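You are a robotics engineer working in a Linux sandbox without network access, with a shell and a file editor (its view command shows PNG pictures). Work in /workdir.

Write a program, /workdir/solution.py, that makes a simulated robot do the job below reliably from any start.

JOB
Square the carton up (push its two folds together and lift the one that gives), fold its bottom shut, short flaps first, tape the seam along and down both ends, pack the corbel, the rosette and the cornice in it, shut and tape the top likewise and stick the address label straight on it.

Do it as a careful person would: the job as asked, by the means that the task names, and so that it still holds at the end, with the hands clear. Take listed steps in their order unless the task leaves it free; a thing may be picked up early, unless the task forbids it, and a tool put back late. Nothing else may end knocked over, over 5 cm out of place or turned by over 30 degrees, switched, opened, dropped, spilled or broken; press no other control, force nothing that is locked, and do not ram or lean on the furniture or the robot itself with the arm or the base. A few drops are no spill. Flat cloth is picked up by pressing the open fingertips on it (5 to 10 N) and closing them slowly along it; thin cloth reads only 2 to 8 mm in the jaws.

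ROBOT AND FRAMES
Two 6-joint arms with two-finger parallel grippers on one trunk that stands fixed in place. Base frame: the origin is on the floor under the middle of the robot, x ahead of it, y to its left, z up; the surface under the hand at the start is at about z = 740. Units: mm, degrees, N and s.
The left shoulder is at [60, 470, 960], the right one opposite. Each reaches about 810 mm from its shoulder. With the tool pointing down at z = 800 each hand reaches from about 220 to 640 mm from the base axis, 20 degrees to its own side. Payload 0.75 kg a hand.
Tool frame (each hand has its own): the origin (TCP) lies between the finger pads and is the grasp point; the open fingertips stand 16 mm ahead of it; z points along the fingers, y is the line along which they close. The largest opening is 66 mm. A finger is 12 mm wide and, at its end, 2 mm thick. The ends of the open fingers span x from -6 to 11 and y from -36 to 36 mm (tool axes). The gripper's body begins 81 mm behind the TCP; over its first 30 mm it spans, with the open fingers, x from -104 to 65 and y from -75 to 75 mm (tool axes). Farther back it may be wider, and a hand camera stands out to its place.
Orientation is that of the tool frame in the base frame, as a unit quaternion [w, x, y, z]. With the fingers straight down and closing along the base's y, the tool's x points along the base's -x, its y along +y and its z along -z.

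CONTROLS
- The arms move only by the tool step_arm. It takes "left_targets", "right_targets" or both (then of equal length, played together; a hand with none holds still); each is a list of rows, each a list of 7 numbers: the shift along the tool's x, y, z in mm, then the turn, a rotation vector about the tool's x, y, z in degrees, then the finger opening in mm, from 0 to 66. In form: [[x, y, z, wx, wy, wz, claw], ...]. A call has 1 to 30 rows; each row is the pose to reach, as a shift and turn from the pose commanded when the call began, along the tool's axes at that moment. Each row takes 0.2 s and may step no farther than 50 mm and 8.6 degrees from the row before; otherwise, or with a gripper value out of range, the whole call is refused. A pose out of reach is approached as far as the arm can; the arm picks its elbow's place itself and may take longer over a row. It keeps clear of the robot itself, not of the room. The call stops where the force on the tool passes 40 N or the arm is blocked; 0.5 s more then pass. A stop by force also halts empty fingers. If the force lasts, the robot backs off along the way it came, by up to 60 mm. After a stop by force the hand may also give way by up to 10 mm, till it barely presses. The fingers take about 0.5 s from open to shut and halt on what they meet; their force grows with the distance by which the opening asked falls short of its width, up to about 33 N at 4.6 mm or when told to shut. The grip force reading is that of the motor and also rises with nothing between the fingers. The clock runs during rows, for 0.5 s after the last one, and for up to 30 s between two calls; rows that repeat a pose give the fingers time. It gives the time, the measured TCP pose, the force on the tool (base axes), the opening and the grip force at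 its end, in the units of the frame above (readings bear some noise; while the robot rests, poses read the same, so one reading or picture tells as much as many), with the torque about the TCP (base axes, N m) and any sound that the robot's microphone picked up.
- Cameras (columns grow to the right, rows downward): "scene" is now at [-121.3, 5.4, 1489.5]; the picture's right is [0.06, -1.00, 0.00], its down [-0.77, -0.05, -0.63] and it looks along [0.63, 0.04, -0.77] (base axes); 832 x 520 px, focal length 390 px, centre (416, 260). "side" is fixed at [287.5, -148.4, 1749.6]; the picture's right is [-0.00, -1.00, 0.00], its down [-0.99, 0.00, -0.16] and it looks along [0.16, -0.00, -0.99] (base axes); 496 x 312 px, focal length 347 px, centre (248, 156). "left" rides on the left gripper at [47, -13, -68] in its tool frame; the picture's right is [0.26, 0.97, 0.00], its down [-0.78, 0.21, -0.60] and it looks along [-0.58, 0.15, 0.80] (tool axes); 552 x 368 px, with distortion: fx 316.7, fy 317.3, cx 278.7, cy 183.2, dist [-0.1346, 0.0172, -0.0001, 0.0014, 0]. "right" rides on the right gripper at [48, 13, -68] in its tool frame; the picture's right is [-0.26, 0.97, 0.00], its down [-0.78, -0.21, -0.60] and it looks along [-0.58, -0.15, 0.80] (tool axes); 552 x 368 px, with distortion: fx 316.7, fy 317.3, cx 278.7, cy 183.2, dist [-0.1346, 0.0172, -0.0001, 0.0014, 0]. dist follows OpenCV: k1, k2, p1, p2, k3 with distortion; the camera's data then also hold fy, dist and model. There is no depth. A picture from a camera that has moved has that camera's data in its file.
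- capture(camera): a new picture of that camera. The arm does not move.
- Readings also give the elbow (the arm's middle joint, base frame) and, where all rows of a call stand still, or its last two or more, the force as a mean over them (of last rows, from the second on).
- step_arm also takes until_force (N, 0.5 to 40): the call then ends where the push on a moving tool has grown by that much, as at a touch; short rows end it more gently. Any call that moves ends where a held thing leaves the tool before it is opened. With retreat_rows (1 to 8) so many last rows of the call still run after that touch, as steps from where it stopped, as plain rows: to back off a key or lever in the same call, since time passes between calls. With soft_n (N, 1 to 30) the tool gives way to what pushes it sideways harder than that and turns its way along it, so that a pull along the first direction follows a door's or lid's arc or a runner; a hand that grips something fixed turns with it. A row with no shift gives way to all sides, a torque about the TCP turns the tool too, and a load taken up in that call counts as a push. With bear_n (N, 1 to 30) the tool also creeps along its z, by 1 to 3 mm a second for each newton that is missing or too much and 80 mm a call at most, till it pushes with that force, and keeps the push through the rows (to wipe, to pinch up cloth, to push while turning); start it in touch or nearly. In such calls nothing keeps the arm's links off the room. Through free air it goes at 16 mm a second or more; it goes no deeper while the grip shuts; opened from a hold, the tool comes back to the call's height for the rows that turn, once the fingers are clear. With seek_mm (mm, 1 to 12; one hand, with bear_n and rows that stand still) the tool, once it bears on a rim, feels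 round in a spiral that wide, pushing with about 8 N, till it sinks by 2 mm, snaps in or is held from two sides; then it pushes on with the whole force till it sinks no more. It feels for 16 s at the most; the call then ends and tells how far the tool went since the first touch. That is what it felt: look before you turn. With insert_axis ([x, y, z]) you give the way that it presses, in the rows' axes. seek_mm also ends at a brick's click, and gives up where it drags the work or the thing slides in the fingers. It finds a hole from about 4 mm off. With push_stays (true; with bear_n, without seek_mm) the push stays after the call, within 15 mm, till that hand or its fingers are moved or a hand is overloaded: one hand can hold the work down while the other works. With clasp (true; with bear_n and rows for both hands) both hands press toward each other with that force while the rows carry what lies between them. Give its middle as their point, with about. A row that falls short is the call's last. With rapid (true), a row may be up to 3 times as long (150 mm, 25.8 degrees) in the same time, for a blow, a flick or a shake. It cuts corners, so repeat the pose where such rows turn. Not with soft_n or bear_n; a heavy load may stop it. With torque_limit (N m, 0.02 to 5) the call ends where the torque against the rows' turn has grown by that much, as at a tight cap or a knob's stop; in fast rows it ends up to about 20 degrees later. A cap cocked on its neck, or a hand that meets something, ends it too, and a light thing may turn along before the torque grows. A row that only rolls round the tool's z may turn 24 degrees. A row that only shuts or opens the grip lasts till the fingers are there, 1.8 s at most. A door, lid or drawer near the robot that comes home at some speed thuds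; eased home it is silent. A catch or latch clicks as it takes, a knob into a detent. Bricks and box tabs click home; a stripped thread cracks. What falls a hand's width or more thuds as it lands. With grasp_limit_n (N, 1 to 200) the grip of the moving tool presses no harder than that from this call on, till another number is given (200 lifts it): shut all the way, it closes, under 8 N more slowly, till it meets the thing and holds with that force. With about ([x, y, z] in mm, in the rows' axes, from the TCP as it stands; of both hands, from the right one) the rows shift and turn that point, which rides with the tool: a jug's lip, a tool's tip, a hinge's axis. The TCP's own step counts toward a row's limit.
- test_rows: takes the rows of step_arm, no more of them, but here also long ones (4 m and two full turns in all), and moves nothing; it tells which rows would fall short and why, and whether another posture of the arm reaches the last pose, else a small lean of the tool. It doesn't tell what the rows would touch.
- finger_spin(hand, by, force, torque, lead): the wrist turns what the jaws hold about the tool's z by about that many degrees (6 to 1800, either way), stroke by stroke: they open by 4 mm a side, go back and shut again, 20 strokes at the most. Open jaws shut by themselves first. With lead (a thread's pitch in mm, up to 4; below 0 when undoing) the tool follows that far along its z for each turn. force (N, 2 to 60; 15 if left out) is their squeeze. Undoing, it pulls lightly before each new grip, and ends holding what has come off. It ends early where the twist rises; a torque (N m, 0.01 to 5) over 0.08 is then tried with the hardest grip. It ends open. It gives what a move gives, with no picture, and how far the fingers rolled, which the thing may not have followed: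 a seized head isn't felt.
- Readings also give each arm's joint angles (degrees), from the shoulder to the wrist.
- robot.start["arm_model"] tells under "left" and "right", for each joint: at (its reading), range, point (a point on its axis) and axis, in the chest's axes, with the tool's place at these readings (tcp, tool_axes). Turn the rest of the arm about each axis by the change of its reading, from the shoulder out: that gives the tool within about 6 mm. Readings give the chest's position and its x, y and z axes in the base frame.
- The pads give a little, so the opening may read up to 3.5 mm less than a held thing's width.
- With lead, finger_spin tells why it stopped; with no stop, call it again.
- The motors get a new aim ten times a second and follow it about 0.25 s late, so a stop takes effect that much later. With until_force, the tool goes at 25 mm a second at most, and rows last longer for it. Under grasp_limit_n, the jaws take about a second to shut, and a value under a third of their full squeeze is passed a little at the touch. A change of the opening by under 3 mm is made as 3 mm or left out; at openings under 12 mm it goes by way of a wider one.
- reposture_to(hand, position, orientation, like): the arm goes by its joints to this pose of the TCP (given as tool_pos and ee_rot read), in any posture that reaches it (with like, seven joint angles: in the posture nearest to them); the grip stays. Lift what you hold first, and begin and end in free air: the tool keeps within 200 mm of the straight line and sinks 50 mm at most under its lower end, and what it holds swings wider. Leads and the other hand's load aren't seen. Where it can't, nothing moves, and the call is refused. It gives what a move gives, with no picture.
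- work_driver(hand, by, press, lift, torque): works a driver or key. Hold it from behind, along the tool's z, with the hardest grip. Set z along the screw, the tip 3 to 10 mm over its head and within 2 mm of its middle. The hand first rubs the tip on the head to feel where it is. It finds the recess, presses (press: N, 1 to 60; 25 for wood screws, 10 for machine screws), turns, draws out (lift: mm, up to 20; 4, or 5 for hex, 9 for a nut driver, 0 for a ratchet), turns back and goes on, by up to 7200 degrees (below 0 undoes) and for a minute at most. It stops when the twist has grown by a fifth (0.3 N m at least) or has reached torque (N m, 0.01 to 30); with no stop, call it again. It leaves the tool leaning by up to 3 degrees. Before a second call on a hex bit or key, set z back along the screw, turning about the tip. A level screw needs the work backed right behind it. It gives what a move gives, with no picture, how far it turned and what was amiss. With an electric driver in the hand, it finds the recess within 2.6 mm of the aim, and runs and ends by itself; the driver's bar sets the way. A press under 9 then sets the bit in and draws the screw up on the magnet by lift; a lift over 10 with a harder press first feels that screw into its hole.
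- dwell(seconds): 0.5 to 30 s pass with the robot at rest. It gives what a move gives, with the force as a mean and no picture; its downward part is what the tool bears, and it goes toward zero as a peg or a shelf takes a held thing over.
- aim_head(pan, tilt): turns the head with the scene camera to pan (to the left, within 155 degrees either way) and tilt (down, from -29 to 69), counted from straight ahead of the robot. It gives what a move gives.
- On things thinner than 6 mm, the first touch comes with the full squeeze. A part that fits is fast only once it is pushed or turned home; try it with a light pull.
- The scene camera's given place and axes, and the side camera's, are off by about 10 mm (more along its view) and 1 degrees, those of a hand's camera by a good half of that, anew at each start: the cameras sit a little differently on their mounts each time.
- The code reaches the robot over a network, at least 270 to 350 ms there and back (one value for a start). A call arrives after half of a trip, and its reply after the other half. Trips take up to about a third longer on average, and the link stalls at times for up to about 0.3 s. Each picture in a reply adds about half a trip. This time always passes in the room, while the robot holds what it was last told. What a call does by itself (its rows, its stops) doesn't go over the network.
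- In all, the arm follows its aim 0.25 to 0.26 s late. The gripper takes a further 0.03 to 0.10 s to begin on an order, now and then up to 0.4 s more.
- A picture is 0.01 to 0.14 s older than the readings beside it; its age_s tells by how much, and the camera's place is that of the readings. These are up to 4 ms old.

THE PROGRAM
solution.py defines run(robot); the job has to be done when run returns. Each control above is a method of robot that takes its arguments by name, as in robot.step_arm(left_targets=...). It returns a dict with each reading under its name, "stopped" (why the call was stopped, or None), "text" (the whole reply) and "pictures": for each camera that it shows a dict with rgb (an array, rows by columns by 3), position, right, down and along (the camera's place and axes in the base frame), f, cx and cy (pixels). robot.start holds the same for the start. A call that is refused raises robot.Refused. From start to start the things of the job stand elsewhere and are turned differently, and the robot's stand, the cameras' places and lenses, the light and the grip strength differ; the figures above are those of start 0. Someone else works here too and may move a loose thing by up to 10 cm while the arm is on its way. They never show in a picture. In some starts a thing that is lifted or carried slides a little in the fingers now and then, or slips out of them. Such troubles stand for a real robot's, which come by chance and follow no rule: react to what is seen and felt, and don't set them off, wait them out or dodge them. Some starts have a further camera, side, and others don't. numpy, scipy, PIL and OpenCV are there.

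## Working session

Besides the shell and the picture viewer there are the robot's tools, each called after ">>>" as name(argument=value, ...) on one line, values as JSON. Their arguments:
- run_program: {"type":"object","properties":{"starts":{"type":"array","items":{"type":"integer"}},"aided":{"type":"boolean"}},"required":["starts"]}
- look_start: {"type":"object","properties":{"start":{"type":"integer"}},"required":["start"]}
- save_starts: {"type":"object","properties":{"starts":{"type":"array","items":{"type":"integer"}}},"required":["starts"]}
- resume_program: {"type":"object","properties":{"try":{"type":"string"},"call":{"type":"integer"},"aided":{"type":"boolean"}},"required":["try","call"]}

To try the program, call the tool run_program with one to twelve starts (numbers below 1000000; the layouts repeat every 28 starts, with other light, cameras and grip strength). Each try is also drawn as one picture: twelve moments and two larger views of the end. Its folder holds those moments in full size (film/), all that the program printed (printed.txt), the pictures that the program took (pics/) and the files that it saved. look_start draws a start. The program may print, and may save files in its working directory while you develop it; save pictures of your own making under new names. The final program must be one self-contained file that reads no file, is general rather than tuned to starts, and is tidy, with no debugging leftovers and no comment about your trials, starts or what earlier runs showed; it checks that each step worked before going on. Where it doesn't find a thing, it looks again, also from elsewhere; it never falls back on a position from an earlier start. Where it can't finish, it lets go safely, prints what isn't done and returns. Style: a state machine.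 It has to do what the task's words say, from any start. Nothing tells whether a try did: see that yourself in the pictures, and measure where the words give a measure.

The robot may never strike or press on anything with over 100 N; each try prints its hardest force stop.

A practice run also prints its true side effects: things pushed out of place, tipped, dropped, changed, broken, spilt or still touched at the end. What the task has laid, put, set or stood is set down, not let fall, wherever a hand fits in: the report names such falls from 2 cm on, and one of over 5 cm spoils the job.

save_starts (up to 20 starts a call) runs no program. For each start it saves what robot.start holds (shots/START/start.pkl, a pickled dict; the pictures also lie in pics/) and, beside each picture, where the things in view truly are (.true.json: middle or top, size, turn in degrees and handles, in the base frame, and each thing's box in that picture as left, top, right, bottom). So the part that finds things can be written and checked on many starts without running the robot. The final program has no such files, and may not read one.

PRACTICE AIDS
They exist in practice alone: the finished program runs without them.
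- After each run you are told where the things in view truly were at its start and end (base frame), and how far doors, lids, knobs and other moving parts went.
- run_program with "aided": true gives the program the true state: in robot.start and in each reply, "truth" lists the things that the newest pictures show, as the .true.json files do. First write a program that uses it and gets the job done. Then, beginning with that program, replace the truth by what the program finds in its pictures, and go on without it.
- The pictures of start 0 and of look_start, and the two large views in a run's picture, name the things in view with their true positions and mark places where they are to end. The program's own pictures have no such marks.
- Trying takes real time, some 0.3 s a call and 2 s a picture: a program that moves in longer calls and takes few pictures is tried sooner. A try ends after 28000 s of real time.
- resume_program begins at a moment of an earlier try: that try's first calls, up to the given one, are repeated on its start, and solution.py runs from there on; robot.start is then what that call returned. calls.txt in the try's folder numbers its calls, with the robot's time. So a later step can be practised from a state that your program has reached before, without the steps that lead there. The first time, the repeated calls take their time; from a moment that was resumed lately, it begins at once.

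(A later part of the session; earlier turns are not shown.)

```bash
cd /workdir; ls; wc -l src/*.py; cat mk.sh; cat src/dev.py
```

```text
__pycache__
fm.sh
lg.sh
mk.sh
pics
runs
shots
solution.py
src
src_081
src_083
src_085
st.sh
start0
tmp
v.sh
    36 src/cam.py
   197 src/dev.py
   255 src/eyes.py
   226 src/fit.py
   456 src/job.py
   476 src/job2.py
   234 src/job3.py
   155 src/kin.py
   298 src/rig.py
    59 src/shapes.py
    87 src/space.py
   124 src/ways.py
  2603 total
#!/bin/bash
# experiment build: library + job + dev harness + stdin
cd /workdir; cat src/kin.py src/cam.py src/space.py src/fit.py src/shapes.py src/rig.py src/eyes.py src/ways.py src/job.py src/job2.py src/job3.py src/dev.py - > solution.py; python3 -m py_compile solution.py


import pickle, os, time, sys, glob, traceback
from PIL import Image, ImageDraw
np.set_printoptions(precision=1, suppress=True, linewidth=200)
_LOG = open('log.txt', 'w')
def say(*a):
    print(*a, file=_LOG, flush=True)
def ints(v): return '(' + ' '.join(str(int(round(x))) for x in v) + ')'

class Spy:
    """Counts calls and keeps the newest truth."""
    def __init__(self, robot, n=0):
        self.r, self.n, self.start, self.Refused = robot, n, robot.start, robot.Refused
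        self.truth = {}
        self.note(robot.start)
    def note(self, rep):
        for t in rep.get('truth') or []:
            self.truth[t['name']] = dict(t, n=self.n)
    def __getattr__(self, name):
        def f(**kw):
            self.n += 1
            rep = getattr(self.r, name)(**kw)
            self.note(rep)
            if rep.get('stopped'): say('   STOP', self.n, [l[:95] for l in rep['text'].split('\n') if 'stopped' in l], where())
            for l in rep['text'].split('\n'):
                if 'sound' in l or 'heard' in l and 'rip' not in l or 'short' in l: say('   ', self.n, l[:200], where())
            return rep
        return f
def where():
    return ' '.join(f'{f.name}:{f.lineno}' for f in traceback.extract_stack() if JOB0 < f.lineno < JOB1 and f.filename == HERE and f.name != 'step')
HERE = where.__code__.co_filename
_src = open(HERE).read().split('\n')
JOB0 = [i for i, l in enumerate(_src) if l.startswith('HEIGHT = ')][0]; JOB1 = [i for i, l in enumerate(_src) if l.startswith('import pickle, os')][0]

def carton_state(spy):
    t = spy.truth
    c = t.get('carton', {})
    s = f"c{ints(c.get('centre',[]))} y{c.get('yaw')} t{c.get('tilt')}{'' if c.get('n')==spy.n else '?'} "
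    k = 'carton left wall'
    if k in t: s += f"L={t[k]['now']:.0f}{'' if t[k]['n']==spy.n else '?'} "
    for e in ('bottom', 'top'):
        s += e[0] + '['
        for w in ('left', 'right', 'front', 'back'):
            k = f'carton {w} {e} flap'
            s += (f"{t[k]['now']:.0f}{'' if t[k]['n']==spy.n else '?'} " if k in t else '- ')
        s = s[:-1] + '] '
    if 'address label' in t and LABELLOG: a=t['address label']; s=f"label{ints(a['centre'])} y{a['yaw']} t{a['tilt']} {a['foot_top_z']}{'' if a['n']==spy.n else '?'} "+s[:24]
    return s
LABELLOG=[]
def show(rig, tag, cams=('scene',)):
    for c in cams: rig.look(c)
    say(f'#{rig.robot.n} {tag}:', carton_state(rig.robot), '|', *[f"{h[0]} e{ints(a.at[:3,3]-a.want[:3,3])} F{ints(a.force)}" for h, a in rig.arms.items()])

def true_place(spy, name, T, shape):
    t = spy.truth; key = {'gun': 'red tape gun', 'label': 'address label', 'address': 'address label'}.get(name, name)
    if key not in t: return None
    a = t[key]; old = '' if a['n'] == spy.n else '?'
    if name == 'carton':
        if shape is FLAT: return vec(*(vec(*a['centre'][:2]) + 75 * vec(*cs(a['yaw']))), 740), wrap(a['yaw'] + 90 - heading_of(T)), old
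        b = t.get('carton back wall')
        if b is None: return None
        return (vec(*a['centre']) + b['centre']) / 2, wrap(a['yaw'] - heading_of(T), 180), old + ('' if b['n'] == spy.n else '?')
    if name == 'gun': G = gun_true(spy, T); return G[:3, 3], gap(G, T)[1], old
    return vec(*a['centre'][:2], a['foot_top_z'][0] + (key == 'address label')), wrap(a['yaw'] - heading_of(T), 90 if name == 'rosette' else 360), old

_fit, _spot, _glance = Eyes.fit, Eyes.spot, Eyes.glance
OV = {}
def fit_logged(self, name, *a):
    f = _fit(self, name, *a)
    if not a or f.quality > OV['fit'].quality + 0.05: OV['fit'] = f
    return f
def spot_logged(self, name, *a, **k):
    before = self.places[name]; ok = _spot(self, name, *a, **k); f = OV['fit']; T = self.places[name]; spy = self.rig.robot
    tr = true_place(spy, name, T, self.shapes[name])
    if len(f.outline.local) > 5:
        say(f"  {spy.n} {self.source[0]} {name} {'ok' if ok else 'NO'} q{f.quality:.2f} n{f.count:.0f} at{ints(T[:3,3])} h{heading_of(T):.0f} tw{ints(f.twist)}" + (f" err{ints(T[:3,3]-tr[0])} {-tr[1]:.0f}{tr[2]}" if tr else '') + (' ' + carton_state(spy) if name == 'carton' and self.shapes[name] is not FLAT else ''))
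        d = ImageDraw.Draw(OV['im']); o = f.outline
        o.place(T if ok else f.T); off, s, sh = f.view.edges(o, f.shape, 2)
        for p, k, e in zip(o.pixels + .5, s, off): d.rectangle([p[0]-.5, p[1]-.5, p[0]+.4, p[1]+.4], fill=((0, 255, 0) if ok else (255, 255, 0)) if k > .4 and abs(e) < 1.5 else (255, 0, 0))
        OV['im'].save(OV['name'], quality=90)
    return ok
def glance_logged(self, source):
    _glance(self, source)
    OV['im'] = Image.fromarray((255 * (self.view.camera.rgb / 255.) ** 0.7).astype(np.uint8)); OV['name'] = f'ov_{self.rig.robot.n:04d}_{source}.jpg'
    OV['im'].save(OV['name'], quality=90)
    pickle.dump((plain(self, {}), self.view.camera.__dict__, self.view.free > 0, self.rig.robot.truth), open(f'eye_{self.rig.robot.n:04d}.pkl', 'wb'))
Eyes.fit, Eyes.spot, Eyes.glance = fit_logged, spot_logged, glance_logged

def plain(o, memo):
    for k, v in globals().items():
        if v is o and isinstance(o, (Shape, Solid)): return ('__global', k)
    if isinstance(o, dict): return {k: plain(v, memo) for k, v in o.items()}
    if isinstance(o, list): return [plain(v, memo) for v in o]
    if type(o).__name__ in ('Spy', 'View', 'Fake'): return None
    if type(o).__name__ in globals() and hasattr(o, '__dict__'):
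        if id(o) in memo: return ('__ref', id(o))
        memo[id(o)] = 1
        return ('__obj', type(o).__name__, id(o), {k: plain(v, memo) for k, v in o.__dict__.items() if k != 'reply'})
    return o
def unplain(o, memo):
    if isinstance(o, dict): return {k: unplain(v, memo) for k, v in o.items()}
    if isinstance(o, list): return [unplain(v, memo) for v in o]
    if isinstance(o, tuple) and o and isinstance(o[0], str):
        if o[0] == '__global': return globals()[o[1]]
        if o[0] == '__ref': return memo[o[1]]
        if o[0] == '__obj':
            x = memo[o[2]] = object.__new__(globals()[o[1]]); x.__dict__.update(unplain(o[3], memo)); return x
    return o
def mark(job, name=None):
    n = job.rig.robot.n
    pickle.dump((plain(job, {}), job.rig.robot.truth), open(f'mark_{n:04d}.pkl', 'wb'))
    say(f'== {n} t{job.rig.clock:.0f} {name or job.state}'); print('==', n, job.state, file=_TR, flush=True)
def resume(robot, spec=None):
    """Finds the mark that matches the moment at which the program is started."""
    st = robot.start; found = []
    for f in sorted(glob.glob(f'/workdir/runs/{spec or "*"}*/mark_0*.pkl'))[::-1]:
        p, truth = pickle.load(open(f, 'rb')); r = p[3]['rig'][3]
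        if abs(r['clock'] - st['clock']) < 4 and all(np.abs(r[h][3]['reading'][:3, 3] - st[h + '_tool_pos']).max() < 1.0 for h in SIDE):
            found.append((abs(r['clock'] - st['clock']), -len(found), f, p, truth))
    _, _, f, p, truth = min(found, key=lambda x: (round(x[0], 1), -x[1]))
    job = unplain(p, {}); job.rig.robot = Spy(robot, int(f[-8:-4])); job.rig.robot.truth = {**truth, **job.rig.robot.truth}
    new = Job(Spy(robot))
    if 'left joints' not in job.eyes.errors:
        e, n = job.eyes, new.eyes; k = slice(0, 6); n.P[k, k] = e.P[k, k]; n.errors['scene'] = e.errors['scene']; e.P, e.slot, e.errors = n.P, n.slot, n.errors
        for h in SIDE: job.rig.arms[h].offsets = np.zeros(6); job.rig.arms[h].bias = np.zeros(6); e.mounts[h] = shifted(e.mounts[h], vec(1.7, -0.8 * SIDE[h], -4.4))
    job.__dict__.setdefault('turned', 180 * job.__dict__.pop('upright', 0)); job.__dict__.setdefault('feeder', job.eyes.places.get('label'))
    for a, b in ((job, new), (job.left, new.left), (job.right, new.right), (job.eyes, new.eyes), (job.ways, new.ways), (job.rig, new.rig)):
        for k, v in b.__dict__.items(): a.__dict__.setdefault(k, v)
    job.failures, job.visits = Counter(), Counter()
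    job.rig.read(st); say('resumed', f); return job
def drive(robot, until=None, spec=None, most=80, state=None):
    job = resume(robot, spec) if robot.start['clock'] > 1 else Job(Spy(robot))
    JOBS[:] = [job]; job.state = state or job.state
    for _ in range(most):
        if job.state in (None, until) or not hasattr(job, job.state) or sum(job.failures.values()) > PATIENCE[0]: break
        job.step(); job.rig.wait(0.5); mark(job)
    say('END', job.state, dict(job.failures), job.doubts)
    say('bias', *[f'{h} {job.eyes.errors[h].round(1)}' for h in ('scene', 'left joints', 'right joints')], 'cpu', round(time.process_time()))
    return job
_take = Job.take
def take_logged(self, name, g):
    say('  take', name, g.hand, 'end', g.end, 'shift', g.shift, 'askew', g.askew, 'lean', g.lean, 'tilt', g.tilt); r = _take(self, name, g)
    say('  opening', self.rig.arms[g.hand].opening); return r
Job.take = take_logged
_touch = Rig.touch
def touch_logged(self, hand, T, push, *a, **k):
    r = _touch(self, hand, T, push, *a, **k); arm = self.arms[hand]
    say('  touch', self.robot.n, hand, r, 'at-T', ints(arm.at[:3, 3] - T[:3, 3]), 'tip', ints(tip_of(arm.at)), 'bias', ints(arm.bias), 'F', ints(arm.force)); return r
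Rig.touch = touch_logged
def gun_true(spy, guess):
    from scipy.optimize import least_squares
    t = spy.truth['red tape gun']; c = vec(*t['centre']); d = vec(*t['handles'][0]) - c
    def res(w):
        Rm = guess[:3, :3] @ from_rotvec(w); a = Rm[:, 0]
        return np.r_[Rm @ vec(-93.7, -17.7, 0) - d, 2 * (math.degrees(math.acos(np.clip(Rm[2, 2], -1, 1))) - t['tilt']),
                     2 * math.hypot(a[0], a[1]) * wrap(math.degrees(math.atan2(a[1], a[0])) - t['yaw']) * (abs(a[2]) < 0.9), 0.01 * w]
    return pose(c, guess[:3, :3] @ from_rotvec(least_squares(res, np.zeros(3)).x)) @ pose(vec(140.5, -49.5, 0))
TRACE = {}
JOBS = []
_TR = open('trace.txt', 'w')
_move, _fingers, _settle = Rig.move, Rig.fingers, Rig.settle
def traced(rig, hands, extra=''):
    names = [f.name for f in traceback.extract_stack()]
    if not JOBS: return
    cams = [c for k, c in TRACE.items() if k in names and not {'transit', 'touch', 'rest', 'settle'} & set(names)]
    job = JOBS[0]; F = inv(job.rim().T) if 'carton' in job.eyes.places and job.state not in ('recover', 'survey', 'clear_table', 'lay_out', 'square_up', 'reopen', 'wedge', 'take_label') else np.eye(4)
    sounds = ' '.join(l[6:].strip() for l in rig.reply.get('text', '').split('\n') if l.startswith('heard:'))
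    for c in cams[0] if cams else (): rig.look(c)
    out = []
    for h in hands:
        a = rig.arms[h]; p = a.point if a.point.any() else 16 * EZ
        out.append(f"{h[0]} w{ints(apply(F, apply(a.want, p)))} e{ints(F[:3,:3] @ (apply(a.at, p) - apply(a.want, p)))} P{ints(F[:3,:3] @ a.push)} F{ints(F[:3,:3] @ a.force)} o{a.opening:.0f}")
    state = carton_state(rig.robot) if cams and cams[0] else ''
    if state and job.right.point.any() and 'red tape gun' in rig.robot.truth:
        R = job.right; G = gun_true(rig.robot, R.at @ inv(job.gun_hold)); k = F @ G; g = inv(G) @ R.at
        state = f"true{ints(k[:3,3])} psi{math.degrees(math.atan2(k[0,0],-k[2,0])):.0f} hold{ints(g[:3,3])}{ints(rotvec(g[:3,:3]@aim(180).T))} " + state[:22]
    print(rig.robot.n, ' '.join(where().split()[-2:]), extra, *out, sounds, state, file=_TR, flush=True)
def move_logged(self, left=None, right=None, *a, **k):
    r = _move(self, left, right, *a, **k); traced(self, [h for h, p in (('left', left), ('right', right)) if p is not None], 'STOP' if r else ''); return r
def fingers_logged(self, hand, *a, **k):
    r = _fingers(self, hand, *a, **k); traced(self, [hand], f'op{r}'); return r
def settle_logged(self, *hands, **k):
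    n = self.robot.n; _settle(self, *hands, **k)
    if self.robot.n > n: traced(self, hands, 'settled')
Rig.move, Rig.fingers, Rig.settle = move_logged, fingers_logged, settle_logged

_tint = Job.tape_tint
def tint_logged(job, spots):
    r = _tint(job, spots); say('  tint', job.eyes.source, ' '.join(f'{100*x:.0f}' for x in r)); return r
Job.tape_tint = tint_logged
PATIENCE = [3]
def report_logged(job, e):
    for c in ('left', 'right', 'scene'): job.rig.look(c)
    say('  end', job.rig.robot.n, carton_state(job.rig.robot))
    say('TROUBLE', job.rig.robot.n, job.state, repr(e), ' '.join(f'{f.name}:{f.lineno}' for f in traceback.extract_tb(e.__traceback__)[1:]))
Job.report = report_logged
```

```bash
cd /workdir; cat src/job3.py
```

```text
    # Packing

    def to_bench(self):
        self.rest("left")
        if self.astray(self.bench()):
            self.hold_at(self.bench())
            self.let_go("right", self.rim().tip(5, -76.5, 110), 50)
            self.see_carton()
        return "pack"

    def pack(self):
        """Takes the next piece and sets it down in the carton, the hand leaning so that it fits between the flaps."""
        rig, right = self.rig, self.right
        if len(self.packed) == len(ITEMS):
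            return "fold_top"
        name = list(ITEMS)[len(self.packed)]
        shift, lean, s, z, tilt = PACKING[name]
        grasp = self.choose_grasp(name, self.eyes.places[name], ["right"], (shift,), (lean,), lambda grasp: not grasp.tilt)
        if grasp is None:
            self.fetch(name, self.parking_grasp(name, self.eyes.places[name]))
            self.rest("left")
        if grasp is None or not self.take(name, grasp):
            return "pack"

        def stowing(height, short=0):
            return self.rim().tip(s - short, 46, z + height, 90, 26, 0, -tilt)
        self.ways.transit("right", stowing(190, 14), within=4)
        self.see_carton()
        rig.go(right=stowing(110, 14), speed=100, within=3)
        rig.go(right=stowing(55, 14), speed=80, within=4)
        rig.move(right=stowing(14, 14), speed=60)
        if right.opening < EMPTY:
            raise Trouble(f"the {name} slipped out")
        rig.move(right=stowing(10), speed=40)
        rig.touch("right", stowing(4), -1.5 * EZ, 9)
        self.unload(right)
        self.packed.append(name)
        self.let_go("right", [stowing(40, 6), stowing(180, 14)], WIDTH[name] + 11)
        return "pack"

    # Shutting the top

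    def hold_far_end(self):
        """Folds the far short flap in with the inner right finger, which then holds it while it pinches the wall."""
        rig, left, right = self.rig, self.left, self.right

        def folding(angle, radius, off):
            inward, z = swing(angle, radius, off)
            return self.rim().tip(111 - inward, -76.5, z)
        self.let_go("right", [self.rim().tip(5, -76.5, 95), folding(0, 95, 25)], 50)
        rig.go(right=folding(0, 52, 22), speed=80, within=3)
        for angles in ((0, 15, 30), (45, 60), (75, 90, 103)):
            c, s = cs(min(angles[-1], 90))
            left.push, right.push = self.rim().vector(4 * c, 0, 0), 4 * self.rim().vector(-c, 0, -s)
            rig.move(left.want, [folding(angle, 52 - angle / 12, 4) for angle in angles], speed=60)
        rig.fingers("right", 0)

    def fold_top(self):
        self.hold_at(self.bench())
        retreat = self.crease(0, 1)
        self.hold_far_end()
        self.let_go("left", retreat)
        self.see_carton((95, 98, 0, 0), (5, 3))
        return self.fold_long_flaps(-35)

    # Labelling

    def label_pinch(self, place, slope, back=0.0, up=0.0):
        """The tool's pose with the label's near end between the fingertips, which slope down along it."""
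        askew, roll = self.label_grasp
        return place @ placed(0, 0, 0, 90) @ tip((-43 - back, 0, up), turn(EY, slope) @ aim(askew, 90, roll))

    def label_place(self):
        return self.rim().T @ placed(0, -32, 3, -90)

    def take_label(self):
        """Pinches the end of the label that stands out of the feeder and peels it off."""
        rig, right, eyes = self.rig, self.right, self.eyes
        solids = self.ways.obstacles(None, "label")

        def worth(choice):
            slope, *self.label_grasp = choice
            poses = [self.label_pinch(eyes.places["label"], slope, *way) for way in ((0, 0), (25, 8), (50, 15), (65, 115))]
            easy = sum(at_ease(right, T) for T in poses + [self.label_pinch(self.label_place(), 26)])
            return 30 * easy + min(self.ways.room("right", poses, 40, solids).min(), 22) - 0.3 * slope - 0.2 * abs(choice[1])
        slope, *self.label_grasp = max(itertools.product((20, 28, 36), (0, -8, -16, 12), (-90, 90)), key=worth)
        if not self.sight("right", "label", lambda place: self.label_pinch(place, slope, 50, 55)):
            return "take_label"
        rig.go(right=self.label_pinch(eyes.places["label"], slope, 32, 20), speed=80)
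        eyes.look("right", "label")
        place = self.feeder = eyes.places["label"]
        rig.go(right=self.label_pinch(place, slope, 20, 9), speed=60, grips={"right": 36})
        rig.go(right=self.label_pinch(place, slope, 0, 3), speed=50)
        rig.fingers("right", 0)
        self.carried = "label"
        rig.move(right=[self.label_pinch(place, slope, back, up) for back, up in ((8, 18), (50, 80), (65, 115))], speed=50)
        right.cargo = vec(0, 0, 16) + 100 * (right.want[:3, 2] - 0.2 * EZ) @ right.want[:3, :3] + [38 * EX, -38 * EX]
        return "stick_label"

    def stick_label(self):
        """Lays the label down from its far end, holds it there to free the fingers, and dabs it on all over."""
        rig, right = self.rig, self.right

        def laying(angle, up=0.0):
            c, s = cs(angle)
            return self.label_pinch(self.label_place(), 26, 100 * c - 100, 100 * s + up)
        self.see_carton()
        self.ways.transit("right", laying(38, 25), within=2)
        self.unload(right)
        self.eyes.glance("scene")
        if self.eyes.spot("label", 0.7, False):
            raise Trouble("the label is still on its feeder")
        rig.move(right=[laying(angle) for angle in (38, 30, 22, 14, 7, 4)], speed=40)
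        rig.fingers("right", 14)
        for s, z in ((10, 0), (20, 0), (30, 60)):
            rig.move(right=shifted(right.want, self.rim().vector(-s, 0, z)), speed=50)
        self.rest()
        return self.look_for_label()

    def look_for_label(self):
        """Names the state that goes on from where the label is: in the hand, on the carton or on its feeder."""
        eyes = self.eyes
        if self.carried:
            return "stick_label"
        self.see_carton(doubt=(6, 3))
        for state, place, doubt in (("dab_label", self.label_place(), lying(8, 5, 1.5)), ("take_label", self.feeder, lying(5, 3)),
                                    ("dab_label", self.label_place(), lying(22, 12, 1.5))):
            eyes.expect("label", place, doubt)
            if eyes.spot("label", 0.6):
                return state
        raise Trouble("cannot find the label")

    def dab_label(self):
        """Presses the label on, row by row, and looks whether it lies straight."""
        rig, right, eyes = self.rig, self.right, self.eyes
        label = Frame(eyes.places["label"] @ placed(0, 0, 0, 90))
        self.ways.transit("right", label.tip(45, 0, 30, 0, 10), grip=44, within=3)
        for s in (45, 22, 0, -22, -45):
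            rig.go(right=label.tip(s, 0, 14, 0, 10), within=3)
            rig.press("right", label.tip(s, 0, 1, 0, 10), 8)
            right.push = np.zeros(3)
            rig.move(right=label.tip(s, 0, 16, 0, 10), speed=80)
        self.rest()
        eyes.loosen("label", lying(3, 2))
        if "label" not in eyes.look("scene", "carton", "label"):
            raise Trouble("the label has not stayed on the carton")
        if abs(wrap(heading_of(eyes.places["label"]) - self.rim().heading, 90)) > 5:
            self.doubts.append("the label is not straight")
        return "done"

    # Recovering

    def withdraw(self, arm):
        """Takes a hand back or up, whichever leaves it more room."""
        solids, ends = self.ways.obstacles(arm.hand), []
        for T in (lifted(arm, arm.want @ pose(-70 * EZ), 20), lifted(arm, arm.want @ pose(-25 * EZ), 70), lifted(arm, arm.want, 50)):
            path = dense([arm.want, T], 12)
            if arm.follow(path, arm.q_want)[0] > 0:
                ends.append((np.minimum(self.ways.room(arm.hand, path, arm.opening, solids), 25).mean(), T))
        if ends:
            self.rig.move(**{arm.hand: max(ends, key=lambda end: end[0])[1]}, speed=70, may_stop=True)

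    def back_off(self):
        """Lets go of the carton, puts a piece or the tape gun away and takes both hands clear."""
        rig = self.rig
        holder = self.carried and rig.arms[self.grasp.hand if self.carried in ITEMS else "right"]
        if holder and self.carried != "label" and holder.opening < EMPTY:
            if self.failed == "pack" and (np.abs(self.rim().local(tip_of(holder.at))[:2]) < (100, 70)).all():
                self.packed.append(self.carried)
                self.doubts.append(f"the {self.carried} slipped from the fingers over the carton")
            self.unload(holder)
            holder = None
        for arm in rig.arms.values():
            arm.push, arm.point = np.zeros(3), np.zeros(3)
            arm.rest_here(arm.told)
            if arm is not holder:
                arm.load = 0.0
                rig.fingers(arm.hand, max(arm.grip, 50), grasp_limit_n=200)
        for arm in rig.arms.values():
            if gap(arm.at, REST[arm.hand])[0] > 40:
                self.withdraw(arm)
        self.rest(*[hand for hand, arm in rig.arms.items() if arm is not holder])
        if self.carried == "gun":
            self.put_gun_back()
        elif self.carried in ITEMS:
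            self.park(self.carried, self.grasp)
        if not self.carried:
            self.rest()

    def size_up(self):
        """Looks what has become of the carton, and names the state that goes on from there."""
        eyes, opening = self.eyes, self.failed in ("lay_out", "square_up", "reopen", "wedge", "stand_up")
        last = eyes.places.get("carton", self.bench())
        eyes.glance("scene")
        if opening and eyes.search("carton", TABLE):
            return "lay_out"
        folds, angles = (((40, 0, 0, 0),), (82, 68, 56, 46, 37, 28, 19)) if opening else (FOLDS[self.folded], ())
        standing = placed(*last[:2, 3], MIDDLE[self.turned], heading_of(self.stand() if opening else last))
        k = eyes.recognise("carton", [(standing, self.box(upper)) for upper in folds]
                           + [(placed(last[0, 3], last[1, 3] - 60, TABLE, 0) @ opened(angle),
                               carton((40 if angle > 75 else 0, 0, 0, 0), UPRIGHT, 90 - angle)) for angle in angles])
        if k is None:
            raise Trouble("cannot make out the carton")
        if k >= len(folds):
            self.ajar = angles[k - len(folds)]
            return "stand_up" if self.ajar > 75 else "reopen"
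        self.folded = np.count_nonzero(folds[k][2:])
        if self.folded == 2:
            return "refold"
        if self.folded == 1:
            return "fold_long"
        if self.upright:
            return "fold_top" if len(self.packed) == len(ITEMS) else "to_bench"
        return "crease_first"

    def recover(self):
        """Backs off, finds what has been lost and sees where to take the work up again."""
        self.back_off()
        if self.failed == "survey":
            return "survey"
        lost = [name for name in ("gun", *ITEMS) if name not in self.eyes.places and name not in self.packed]
        if lost:
            self.find(*lost)
        if self.failed == "turn_over":
            return self.which_way_up()
        if self.failed in ("take_label", "stick_label", "dab_label"):
            return self.look_for_label()
        return "clear_table" if self.failed == "clear_table" else self.size_up()

    def give_up(self):
        print(f"Not done: the work stopped at the step '{self.failed.replace('_', ' ')}'; that and the later steps are left.")
        self.back_off()
        return "done"
```

```bash
cd /workdir; cat src/job.py
```

```text
HEIGHT = {"carton": TABLE, "gun": TABLE + 29, "cornice": TABLE, "rosette": TABLE, "corbel": TABLE, "label": TABLE + 75}
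SLOT = {"corbel": (0, -130), "rosette": (55, 0), "cornice": (0, 115)}
WIDTH = {"corbel": 42.0, "rosette": 52.0, "cornice": 44.0}
EMPTY = 15.0
SHIFTS = {"corbel": (0, -14, 14, -26), "rosette": (0, -8, -14), "cornice": (0, -18, 18, -34)}
# For packing each piece: the grasp's shift and lean, the fingertips' place along the carton and under its rim, their tilt.
PACKING = {"corbel": (24, 14, 52, -60, 14), "rosette": (21, 12, -6, -70, 0), "cornice": (37, 26, -1, -63, 0)}
# The height of the carton's middle, by how far it has been turned over from standing on its top flaps.
MIDDLE = {0: TABLE + 124, 90: TABLE + 78, 180: TABLE + 51, 270: TABLE + 78}
# The angles that the flaps of an end may have, by how many of its long flaps have been folded.
FOLDS = ((UPRIGHT, (90, 0, 0, 0), (0, 90, 0, 0), (90, 90, 0, 0)), ((90, 90, 48, 0),),
         ((90, 90, 48, 0), (90, 90, 48, 48), SHUT))
LYING = pose(np.zeros(3), np.c_[-EY, EZ, -EX])
CAMERA_STAND = pose(vec(30, 0, -85))
GUN_DROOP, GUN_HEEL = 42, vec(13, 0, -29)
GUN_GRASP, GUN_HOLD = pose(vec(-192, 32, 1)), pose(vec(-195, 32, -3), from_rotvec(vec(1, -47, -3)) @ aim(180))


class Grasp:
    """A way to take a piece by its long sides: from which end, how far along it, and how askew, leant and tilted."""

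    def __init__(self, hand, end, shift, askew, lean, tilt):
        self.hand, self.end, self.shift, self.askew, self.lean, self.tilt = hand, end, shift, askew, lean, tilt
        self.height = 6.0 + 32 * abs(cs(tilt)[1]) + 0.04 * lean
        self.cost = abs(askew) / 2.5 + abs(lean - 12) / 7 + abs(tilt) / 1.2 + abs(shift) / 9

    def on(self, place):
        s, n = self.shift * vec(*cs(self.end))
        return Frame(place).tip(s, n, self.height, self.end + self.askew, self.lean, 0, self.tilt)

    def holding(self, foot, heading):
        """The tool's pose with the piece standing level at foot, the fingers leaning toward heading."""
        return Frame(placed(*foot, heading)).tip(self.shift, 0, self.height, 0, self.lean)


def opened(angle):
    """The pose, on the flat carton's place, of the lying carton whose short walls have risen by an angle."""
    c, s = cs(angle)
    return pose(vec(0, 75 - 76.5 * c, 76.5 * s)) @ LYING


def over_deck(arm, T):
    """A pose raised as far as the robot keeps its fingers from its own deck."""
    q = arm.joints(T)
    return T if q is None or T[0, 3] > 190 else raised(T, max(0.0, DECK + 8 - tip_of(forward(arm.hand, q)[0])[2]))


class Job:
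    """The state machine: each state does a step, checks it and names the next state."""

    def __init__(self, robot):
        self.rig = Rig(robot)
        self.eyes = Eyes(self.rig)
        self.ways = Ways(self.rig, self.eyes)
        self.left, self.right = self.rig.left, self.rig.right
        self.state, self.failed, self.visits, self.failures = "survey", None, Counter(), Counter()
        self.turned, self.folded, self.flaps_bent, self.gun_shelved = 0, 0, False, True
        self.packed, self.doubts = [], []
        self.ajar = self.carried = self.grasp = self.gun_home = self.gun_hold = self.feeder = self.label_grasp = None

    @property
    def upright(self):
        return self.turned == 180

    def step(self):
        """Runs one state. One that fails leads to recovery, and one that keeps failing to giving up."""
        state = self.state
        self.visits[state] += 1
        try:
            if self.visits[state] > 15:
                raise Trouble("there is no headway")
            self.state = getattr(self, state)()
        except Exception as trouble:
            self.report(trouble)
            self.failures[state] += 1
            self.failed = self.failed if state in ("recover", "give_up") else state
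            self.state = "done" if state == "give_up" else "recover" if self.failures[state] < 4 else "give_up"

    def report(self, trouble):
        print(f"{self.state.replace('_', ' ')}: {trouble}")

    # Looking

    def rest(self, *hands):
        for hand in hands or SIDE:
            if gap(self.rig.arms[hand].want, REST[hand])[0] > 30:
                self.ways.transit(hand, REST[hand], grip=66, within=8)

    def view_from(self, hand, point, back=190.0, height=950.0):
        """Holds a hand's camera where it overlooks a point."""
        heading = bearing(hand, point)
        radius = np.clip(np.hypot(*(point - shoulder(hand))[:2]) - back, 230, 470)
        self.ways.transit(hand, tip((*(shoulder(hand)[:2] + radius * vec(*cs(heading))), height), aim(heading, 14)), grip=66, within=8)

    def vantages(self):
        """Takes one picture of the table after another, from ever other places."""
        self.rest()
        for pan, tilt in ((-8, 53), (-25, 48), (10, 48), (0, 69)):
            self.rig.robot.aim_head(pan=pan, tilt=tilt)
            yield self.eyes.glance("scene")
        for hand, point in (("right", (560, -450)), ("right", (480, -150)), ("left", (520, 0)), ("left", (300, 0)),
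                            ("right", (60, -60)), ("left", (60, 60))):
            self.view_from(hand, vec(*point, TABLE), 260, 1000)
            yield self.eyes.glance(hand)
            self.rest()

    def find(self, *names):
        missing = list(names)
        for name in names:
            self.eyes.forget(name)
        for _ in self.vantages():
            missing = [name for name in missing if not (self.eyes.search(name, HEIGHT[name], 720 if name in ITEMS else 800)
                                                        or name in ITEMS and self.eyes.search(name, DECK, 190))]
            if not missing:
                break
        self.rig.robot.aim_head(pan=-8, tilt=53)
        if missing:
            raise Trouble("cannot find the " + ", the ".join(missing))

    def survey(self):
        for hand in SIDE:
            if not self.eyes.calibrate(hand, Camera(self.rig.robot.start["pictures"][hand])):
                self.rest(hand)
                self.eyes.calibrate(hand, self.rig.look(hand))
        self.find(*SOUGHT)
        for hand in SIDE:
            self.view_from(hand, self.eyes.places["carton"][:3, 3])
            if "carton" not in self.eyes.look(hand, *SOUGHT):
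                raise Trouble("the carton is not where it was seen")
            self.rest(hand)
        self.eyes.look("scene", *SOUGHT)
        self.gun_home, self.feeder = Frame(self.eyes.places["gun"]).T, self.eyes.places["label"]
        self.ways.edge = Chart(self.eyes.view, TABLE, [ROBOT_DECK]).near_edge()
        self.ways.back = max([self.ways.edge + 465] + [self.eyes.places[name][0, 3] + 70 for name in ITEMS])
        return "clear_table"

    # Handling the pieces

    def choose_grasp(self, name, place, hands, shifts, leans, usable):
        grasps = [Grasp(*g) for g in itertools.product(hands, range(0, 360, 90 if name == "rosette" else 180), shifts,
                                                       (0, -7, 7, -14, 14), leans, (0, -6, 6))]
        table, *others = self.ways.obstacles(None, name)
        near, close = [[s for s in others if clearance(place[None, None, :3, 3], [s]) < d] for d in (280, 80)]
        strained = None
        for grasp in sorted(grasps, key=lambda g: g.cost):
            hand, T = grasp.hand, grasp.on(place)
            arm, poses = self.rig.arms[hand], [T, T @ CAMERA_STAND, T @ pose(-40 * EZ)]
            if clearance(apply(T, OPEN_FINGERS)[None], close) > 5 and all(at_ease(arm, P, 3.5) for P in poses[:2]) \
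                    and self.ways.room(hand, [T], 66, [table], False) > 12 and self.ways.room(hand, poses, 66, near).min() > 5 \
                    and usable(grasp):
                if all(at_ease(arm, P) for P in poses[:2]):
                    return grasp
                strained = strained or grasp
        return strained

    def sight(self, hand, name, stand):
        """Brings a hand to the pose that stand gives for a thing's place, and makes sure of that place from there."""
        for _ in range(3):
            self.ways.transit(hand, stand(self.eyes.places[name]), grip=66, within=4)
            if not self.eyes.look(hand, name):
                break
            if gap(self.rig.arms[hand].at, stand(self.eyes.places[name]))[0] < 25:
                return True
        self.find(name)
        return False

    def take(self, name, grasp):
        """Picks a piece up; False if it turns out to be elsewhere."""
        rig, hand, arm = self.rig, grasp.hand, self.rig.arms[grasp.hand]
        if not self.sight(hand, name, lambda place: grasp.on(place) @ CAMERA_STAND):
            return False
        rig.go(**{hand: grasp.on(self.eyes.places[name]) @ pose(vec(5, 0, -48))}, speed=100, within=3)
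        self.eyes.look(hand, name)
        T = over_deck(arm, grasp.on(self.eyes.places[name]))
        rig.go(**{hand: T @ pose(-30 * EZ)}, speed=80, within=1)
        stop = rig.move(**{hand: T}, speed=60, hold=1, may_stop=True) or (inv(arm.at) @ T)[2, 3] > 7
        if not stop:
            rig.settle(hand, within=3, rounds=2)
        if stop or not WIDTH[name] - 11 < rig.fingers(hand, 0) < WIDTH[name] + 8:
            rig.fingers(hand, 66)
            rig.move(**{hand: arm.want @ pose(-60 * EZ)}, speed=80)
            self.eyes.loosen(name, lying(8, 10))
            raise Trouble(f"the grip missed the {name}")
        hold = inv(grasp.holding(np.zeros(3), grasp.end))
        arm.cargo, arm.load = apply(hold, np.vstack([s.corners for s in ITEMS[name].solids])), 1.0
        self.carried, self.grasp = name, grasp
        self.eyes.forget(name)
        rig.go(**{hand: lifted(arm, arm.want, 45)}, speed=100, within=9)
        return True

    def put(self, hand, T):
        """Sets what a hand holds down at T, coming from above."""
        arm = self.rig.arms[hand]
        self.rig.go(**{hand: raised(T, 14)}, speed=90)
        self.rig.move(**{hand: over_deck(arm, T)}, speed=40, hold=1, may_stop=True)
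        self.unload(arm)
        self.rig.fingers(hand, 66)

    def unload(self, arm):
        self.carried, arm.cargo, arm.load = None, np.zeros((0, 3)), 0.0

    def parking(self, name, grasp):
        """The heading at which a hand can stand a piece in its slot on the deck; None if there is none."""
        hand = grasp.hand
        solids = [s for other, T in self.eyes.places.items() if other in ITEMS and other != name and T[2, 3] > DECK - 20
                  for s in [block((-55, 55), (-26, 26), (0, 40)).moved(T)]]
        for askew in (0, 18, -18, 34, -34, 50, -50, 66, -66):
            T = grasp.holding(vec(*SLOT[name], DECK), askew - 90 * SIDE[hand])
            poses = [T, T @ CAMERA_STAND, raised(T @ CAMERA_STAND, 100)]
            if all(at_ease(self.rig.arms[hand], P) for P in poses) and self.ways.room(hand, poses, 66, solids).min() > 10:
                return askew - 90 * SIDE[hand]
        return None

    def park(self, name, grasp):
        hand, foot = grasp.hand, vec(*SLOT[name], DECK)
        self.eyes.relax(hand)
        heading = self.parking(name, grasp) or -120 * SIDE[hand]
        T = grasp.holding(foot, heading)
        self.ways.transit(hand, lifted(self.rig.arms[hand], T, 55), within=9)
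        if self.rig.arms[hand].opening < EMPTY:
            raise Trouble(f"the {name} slipped out")
        self.put(hand, T)
        self.eyes.expect(name, placed(*foot, heading - grasp.end), lying(6, 4 + 0.6 * abs(grasp.askew)))
        self.rig.go(**{hand: [T @ pose(-50 * EZ), T @ CAMERA_STAND]}, speed=120, within=9)
        self.eyes.look(hand, name)

    def parking_grasp(self, name, place):
        return self.choose_grasp(name, place, SIDE, SHIFTS[name], (2, 8, 14, 20, 26, 32, 38, 42, 46, 50),
                                 lambda grasp: self.parking(name, grasp))

    def pusher(self, name, place, direction, length):
        """A hand, and its pose beside a piece, from which the fingertips can push it that far in a direction."""
        way, solids = vec(*cs(direction), 0), self.ways.obstacles(None)
        for aside, lean, askew, hand in itertools.product((0, -13, 13), (26, 36, 44, 50), (0, 45, -45, 90, -90), SIDE):
            line = place[:3, 3] + aside * np.cross(EZ, way) + 12 * EZ - 100 * way
            start = placed(*(line + (nearest(ITEMS[name].at(place), line, way[None])[0] - 13) * way), direction)
            arm, T = self.rig.arms[hand], Frame(start).tip(0, 0, 2, askew, lean, 0, -askew / 4.5)
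            poses = [T, raised(T, 55), shifted(T, (length + 13) * way)]
            if all(at_ease(arm, P, 3) for P in poses) and self.ways.room(hand, poses[:2], 0, solids).min() > 0:
                return hand, inv(place) @ T
        return None

    def shove(self, name):
        """Pushes a piece that no grasp fits along the table to where one does."""
        rig, place, solids = self.rig, self.eyes.places[name], self.ways.obstacles(None, name)
        corners, choices = np.vstack([s.corners for s in ITEMS[name].at(place)]) + 4 * EZ, []
        for direction, length in itertools.product(range(70, 291, 20), (30, 60)):
            way = length * vec(*cs(direction), 0)
            room = clearance(np.array([corners + way * u for u in (0.5, 1)]), solids[1:]).min()
            pusher = room > 0 and corners[:, 0].mean() + way[0] > self.ways.edge + 45 and self.pusher(name, place, direction, length)
            if pusher:
                grasp = self.parking_grasp(name, shifted(place, way))
                choices.append((0.3 * min(room, 15) - (grasp.cost if grasp else 30 + 0.1 * way[0]), way, *pusher))
        if not choices:
            raise Trouble(f"the {name} is out of reach")
        _, way, hand, stand = max(choices, key=lambda choice: choice[0])
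        if not self.sight(hand, name, lambda place: raised(place @ stand, 55)):
            return
        place = self.eyes.places[name]
        rig.go(**{hand: raised(place @ stand, 50)}, grips={hand: 0}, hold=2)
        rig.go(**{hand: place @ stand}, speed=60)
        end = shifted(place @ stand, way + 13 * unit(way))
        rig.move(**{hand: end}, speed=50, hold=1)
        rig.go(**{hand: [shifted(end, -12 * unit(way)), lifted(rig.arms[hand], end, 70)]}, speed=80, within=9)
        self.eyes.expect(name, shifted(place, 0.85 * way), lying(14, 18))
        self.rest()
        if not self.eyes.look("scene", name):
            self.find(name)

    def fetch(self, name, grasp):
        """Brings a piece to its slot on the deck or, without a grasp for it, nearer to where there is one."""
        if grasp is None:
            self.rest()
            self.shove(name)
        else:
            self.rest(self.rig.other(grasp.hand).hand)
            if self.take(name, grasp):
                self.park(name, grasp)

    def clear_table(self):
        """Stands the pieces on the robot's deck, out of the carton's way."""
        waiting = [name for name in ITEMS if self.eyes.places[name][2, 3] < DECK - 20]
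        if not waiting:
            return "lay_out"
        grasps = {name: self.parking_grasp(name, self.eyes.places[name]) for name in waiting}
        name = min(waiting, key=lambda name: grasps[name].cost if grasps[name] else 99)
        self.fetch(name, grasps[name])
        return "clear_table"

    # Squaring the carton up

    def lane(self):
        """How far to the left the carton has to be for the right hand to fit between it and the tape gun."""
        return np.clip(max(s.corners[:, 1].max() for s in GUN.at(self.eyes.places["gun"])) + 318, -125, -85)

    def lay_out(self):
        """Slides the flat carton, under the fingertips of both hands, to where there is room round it."""
        rig, eyes = self.rig, self.eyes
        self.rest()
        if "carton" not in eyes.look("scene", "carton", "gun", "label"):
            self.find("carton")
        feeder, y = FEEDER.moved(eyes.places["label"]).corners, self.lane()
        x_right = min(440, feeder[:, 0].min() - 142) if feeder[:, 1].max() > y - 195 else 440
        x_left, start = max(x_right, 432), eyes.places["carton"]
        goal = placed(max((x_left + x_right) / 2, self.ways.edge + 90), y, TABLE, math.degrees((x_right - x_left) / 360))
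        if gap(start, goal)[0] < 18 and gap(start, goal)[1] < 6:
            return "square_up"
        middle = placed(min(start[0, 3], goal[0, 3]), y, TABLE, heading_of(goal))
        places = [start] + dense([start, middle, goal], 12, 2)
        spots = {"left": vec(0, 140, 9), "right": vec(0, -110, 10.5)}
        paths = {hand: [easiest(rig.arms[hand], apply(T, spots[hand])) for T in places] for hand in SIDE}
        for hand in SIDE:
            self.ways.transit(hand, paths[hand][0] @ pose(-20 * EZ), grip=30)
        rig.drag(paths, 8)
        rig.move(raised(self.left.want, 60), raised(self.right.want, 60))
        eyes.expect("carton", goal, lying(15, 5))
        return "lay_out"

    @staticmethod
    def backing(place, n, z):
        """The left fingertips beside the flat carton's left fold."""
        return Frame(place).tip(0, 183 + n, z, -90, 38, -90)

    def square_up(self):
        """Pushes the two folds together, lifts the right one till it gives, and carries it up over its wall."""
        rig, left, right = self.rig, self.left, self.right
        stands = {"left": self.backing, "right": lambda place, n, z: Frame(place).tip(0, -183.5 - n, 3 + z, 90, 40)}
        places = {}
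        for hand, stand in stands.items():
            if not self.sight(hand, "carton", lambda place: stand(place, 35, 60)):
                return "lay_out"
            places[hand] = self.eyes.places["carton"]
        rig.go(*[stands[hand](places[hand], 10, 14) for hand in SIDE], grips={"left": 0, "right": 50}, speed=80)
        for hand in SIDE:
            rig.touch(hand, stands[hand](places[hand], 10, 3), (0, 0, -2), 15)
        across = Frame(places["left"]).vector(0, 1, 0)
        left.push, right.push = -4 * across - 3 * EZ, 4 * across
        rig.move(shifted(left.want, -4 * across), shifted(right.want, 16 * across + 0.5 * EZ), speed=25, hold=2)
        anchor, fold, held = left.want, tip_of(right.at), right.want[:3, :3]
        span = np.linalg.norm(fold - tip_of(left.at))
        for angle, force in ((0, 6), (4, 6), (8, 6), (12, 7), (12, 10), (12, 13), (13, 16), (14, 19), (15, 22)):
            c, s = cs(angle)
            right.push = force * (c * across - s * EZ)
            left.push = -right.push - 3 * EZ
            rig.move(anchor, tip(fold + 2 * across + span * ((1 - c) * across + s * EZ) - 2 * EZ, held), speed=40, hold=2,
                     may_stop=True)
            if np.linalg.norm(tip_of(right.at) - tip_of(left.at)) < span - 9:
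                break
        else:
            raise Trouble("the fold does not give")
        hinge = fold + 150 * across - 4 * EZ
        for angle in (45, 60, 75, 87):
            c, s = cs(angle)
            right.push = 5 * unit((210 + 150 * c) * across - 150 * s * EZ)
            left.push = -right.push * (1, 1, 0) - 2 * EZ
            rig.move(anchor, tip(hinge + 150 * (s * EZ - c * across), held), speed=40)
        return self.hold_open(Frame(places["left"]), anchor)

    def reopen(self):
        """Takes the raised fold of a carton that has sunk back between the open right fingers, and pushes it up again."""
        rig, left, right = self.rig, self.left, self.right

        def flat():
            return Frame(self.eyes.places["carton"] @ inv(opened(self.ajar)))

        def fork(angle, back):
            (c, s), (k, m) = cs(angle), cs(angle / 2)
            depth = 15 * k / m - back
            return flat().tip(0, depth * k - 30 - 154 * c, 3 + 153 * s - depth * m, 90, 90 - max(angle / 2, 22), 90)
        self.ways.transit("left", self.backing(flat().T, 35, 60), grip=66, within=4)
        self.eyes.align("left", "carton")
        self.ways.transit("right", fork(self.ajar, 85), grip=66, within=4)
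        self.eyes.align("right", "carton")
        rig.go(self.backing(flat().T, 10, 14), fork(self.ajar, 20), grips={"left": 0, "right": 50}, speed=80)
        rig.touch("left", self.backing(flat().T, 10, 3), (0, 0, -2), 15)
        across = flat().vector(0, 1, 0)
        anchor, left.push = shifted(left.want, -6 * across), -3 * across - 3 * EZ
        rig.move(anchor, fork(self.ajar, 10), grips={"right": 30}, speed=25, hold=2)
        for angle in np.linspace(self.ajar, 87, 5):
            c, s = cs(angle)
            right.push = 6 * unit((210 + 150 * c) * across - 150 * s * EZ)
            left.push = -right.push * (1, 1, 0) - 2 * EZ
            rig.move(anchor, fork(angle, 0), speed=40)
        return self.hold_open(flat(), anchor)

    def hold_open(self, flat, anchor):
        """Has the right hand alone hold the carton open, by bearing down on its upright wall."""
        left, right, across = self.left, self.right, flat.vector(0, 1, 0)
        right.push, left.push = 3 * across - 12 * EZ, np.zeros(3)
        self.rig.move(anchor, right.want, hold=2)
        place = placed(*(tip_of(left.at) - 183 * across)[:2], TABLE, flat.heading)
        self.rig.move(left=[shifted(anchor, 25 * across + 25 * EZ), shifted(anchor, 50 * across + 110 * EZ)], speed=70)
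        self.eyes.expect("carton", place @ opened(90), lying(4, 2), carton(UPRIGHT, UPRIGHT, 1))
        if not self.eyes.look("scene", "carton"):
            raise Trouble("the carton has not opened")
        return "wedge"

    def wedge(self):
        """Folds the first short bottom flap part way in, so that the carton cannot fall flat again."""
        rig, place = self.rig, self.eyes.places["carton"]

        def finger(angle, off):
            d, z = swing(angle, 55, off)
            return tip(apply(place, (d - 106.5, 10, 44 + z)), aim(angle / 7 - 25, 72))
        fold = [finger(angle, 3) for angle in range(0, 91, 15)]
        self.ways.transit("left", raised(finger(0, 45), 50), grip=0)
        rig.go(finger(0, 25))
        self.eyes.glance("left")
        rig.move(fold, speed=60, hold=1)
        rig.move(fold[-2:1:-1] + [finger(20, 30), raised(finger(0, 45), 60)], speed=90)
        self.right.push = np.zeros(3)
        away = Frame(place).vector(1, 0, 0)
        rig.move(right=[shifted(self.right.want, 40 * away + 20 * EZ), shifted(self.right.want, 90 * away + 90 * EZ)], speed=60)
        self.eyes.expect("carton", shifted(place, 8 * away), lying(6, 3), carton((40, 0, 0, 0), UPRIGHT, 7))
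        self.rest("left")
        if not self.eyes.look("scene", "carton"):
            raise Trouble("the carton has not stayed open")
        return "stand_up"

    def stand(self):
        """The place where the carton stands upside down to have its short flaps creased."""
        x = max(378, self.ways.edge + 62)
        return placed(x, -85 - 1.8 * (x - 378), MIDDLE[0], -65)

    def bench(self):
        """The place to shut and tape the carton."""
        x = max(378, self.ways.edge + 65)
        return placed(x, -125, MIDDLE[self.turned], -41 - 0.26 * (x - 378))

    def stand_up(self):
        """Pinches the wall that lies on top at its bottom flap and stands the carton on its other end."""
        rig, right = self.rig, self.right

        def pinch(place, back=0.0):
            lean = 90 - min(18.0, 0.25 * back)
            return tip(apply(place, (9, 75.5 + 0.12 * max(back - 80, 0), 36 + back)), aim(heading_of(place) + 90, lean, -90))
        self.ways.transit("right", pinch(self.eyes.places["carton"], 120), grip=66, within=4)
        self.eyes.align("right", "carton")
        place, goal = self.eyes.places["carton"], self.stand()
        rig.go(right=pinch(place, 105), speed=80)
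        rig.go(right=[pinch(place, back) for back in (75, 50, 25, 0)], speed=80, grips={"right": 50})
        rig.fingers("right", 0)
        start, end = tip_of(right.want), apply(goal, (9, 75.5, 36))
        h0, h1 = heading_of(place) + 90, heading_of(goal) + 90
        path = [lifted(right, tip(start + (end - start) * u, aim(h0 + (h1 - h0) * u, 90 * np.clip(1.125 - u / 0.8, 0, 1), -90)),
                       70 * math.sin(math.pi * u) ** 0.6 + 15 * u) for u in np.linspace(0, 0.999, 21)[1:]]
        right.load = 0.9
        rig.go(right=path, speed=100)
        rig.touch("right", tip(end + 3 * EZ, aim(h1, 0, -90)), (0, 0, -1.5))
        right.load = 0.0
        self.eyes.expect("carton", goal, lying(6, 3))
        if not self.eyes.look("scene", "carton"):
            raise Trouble("the carton does not stand")
        return "crease_first"
```

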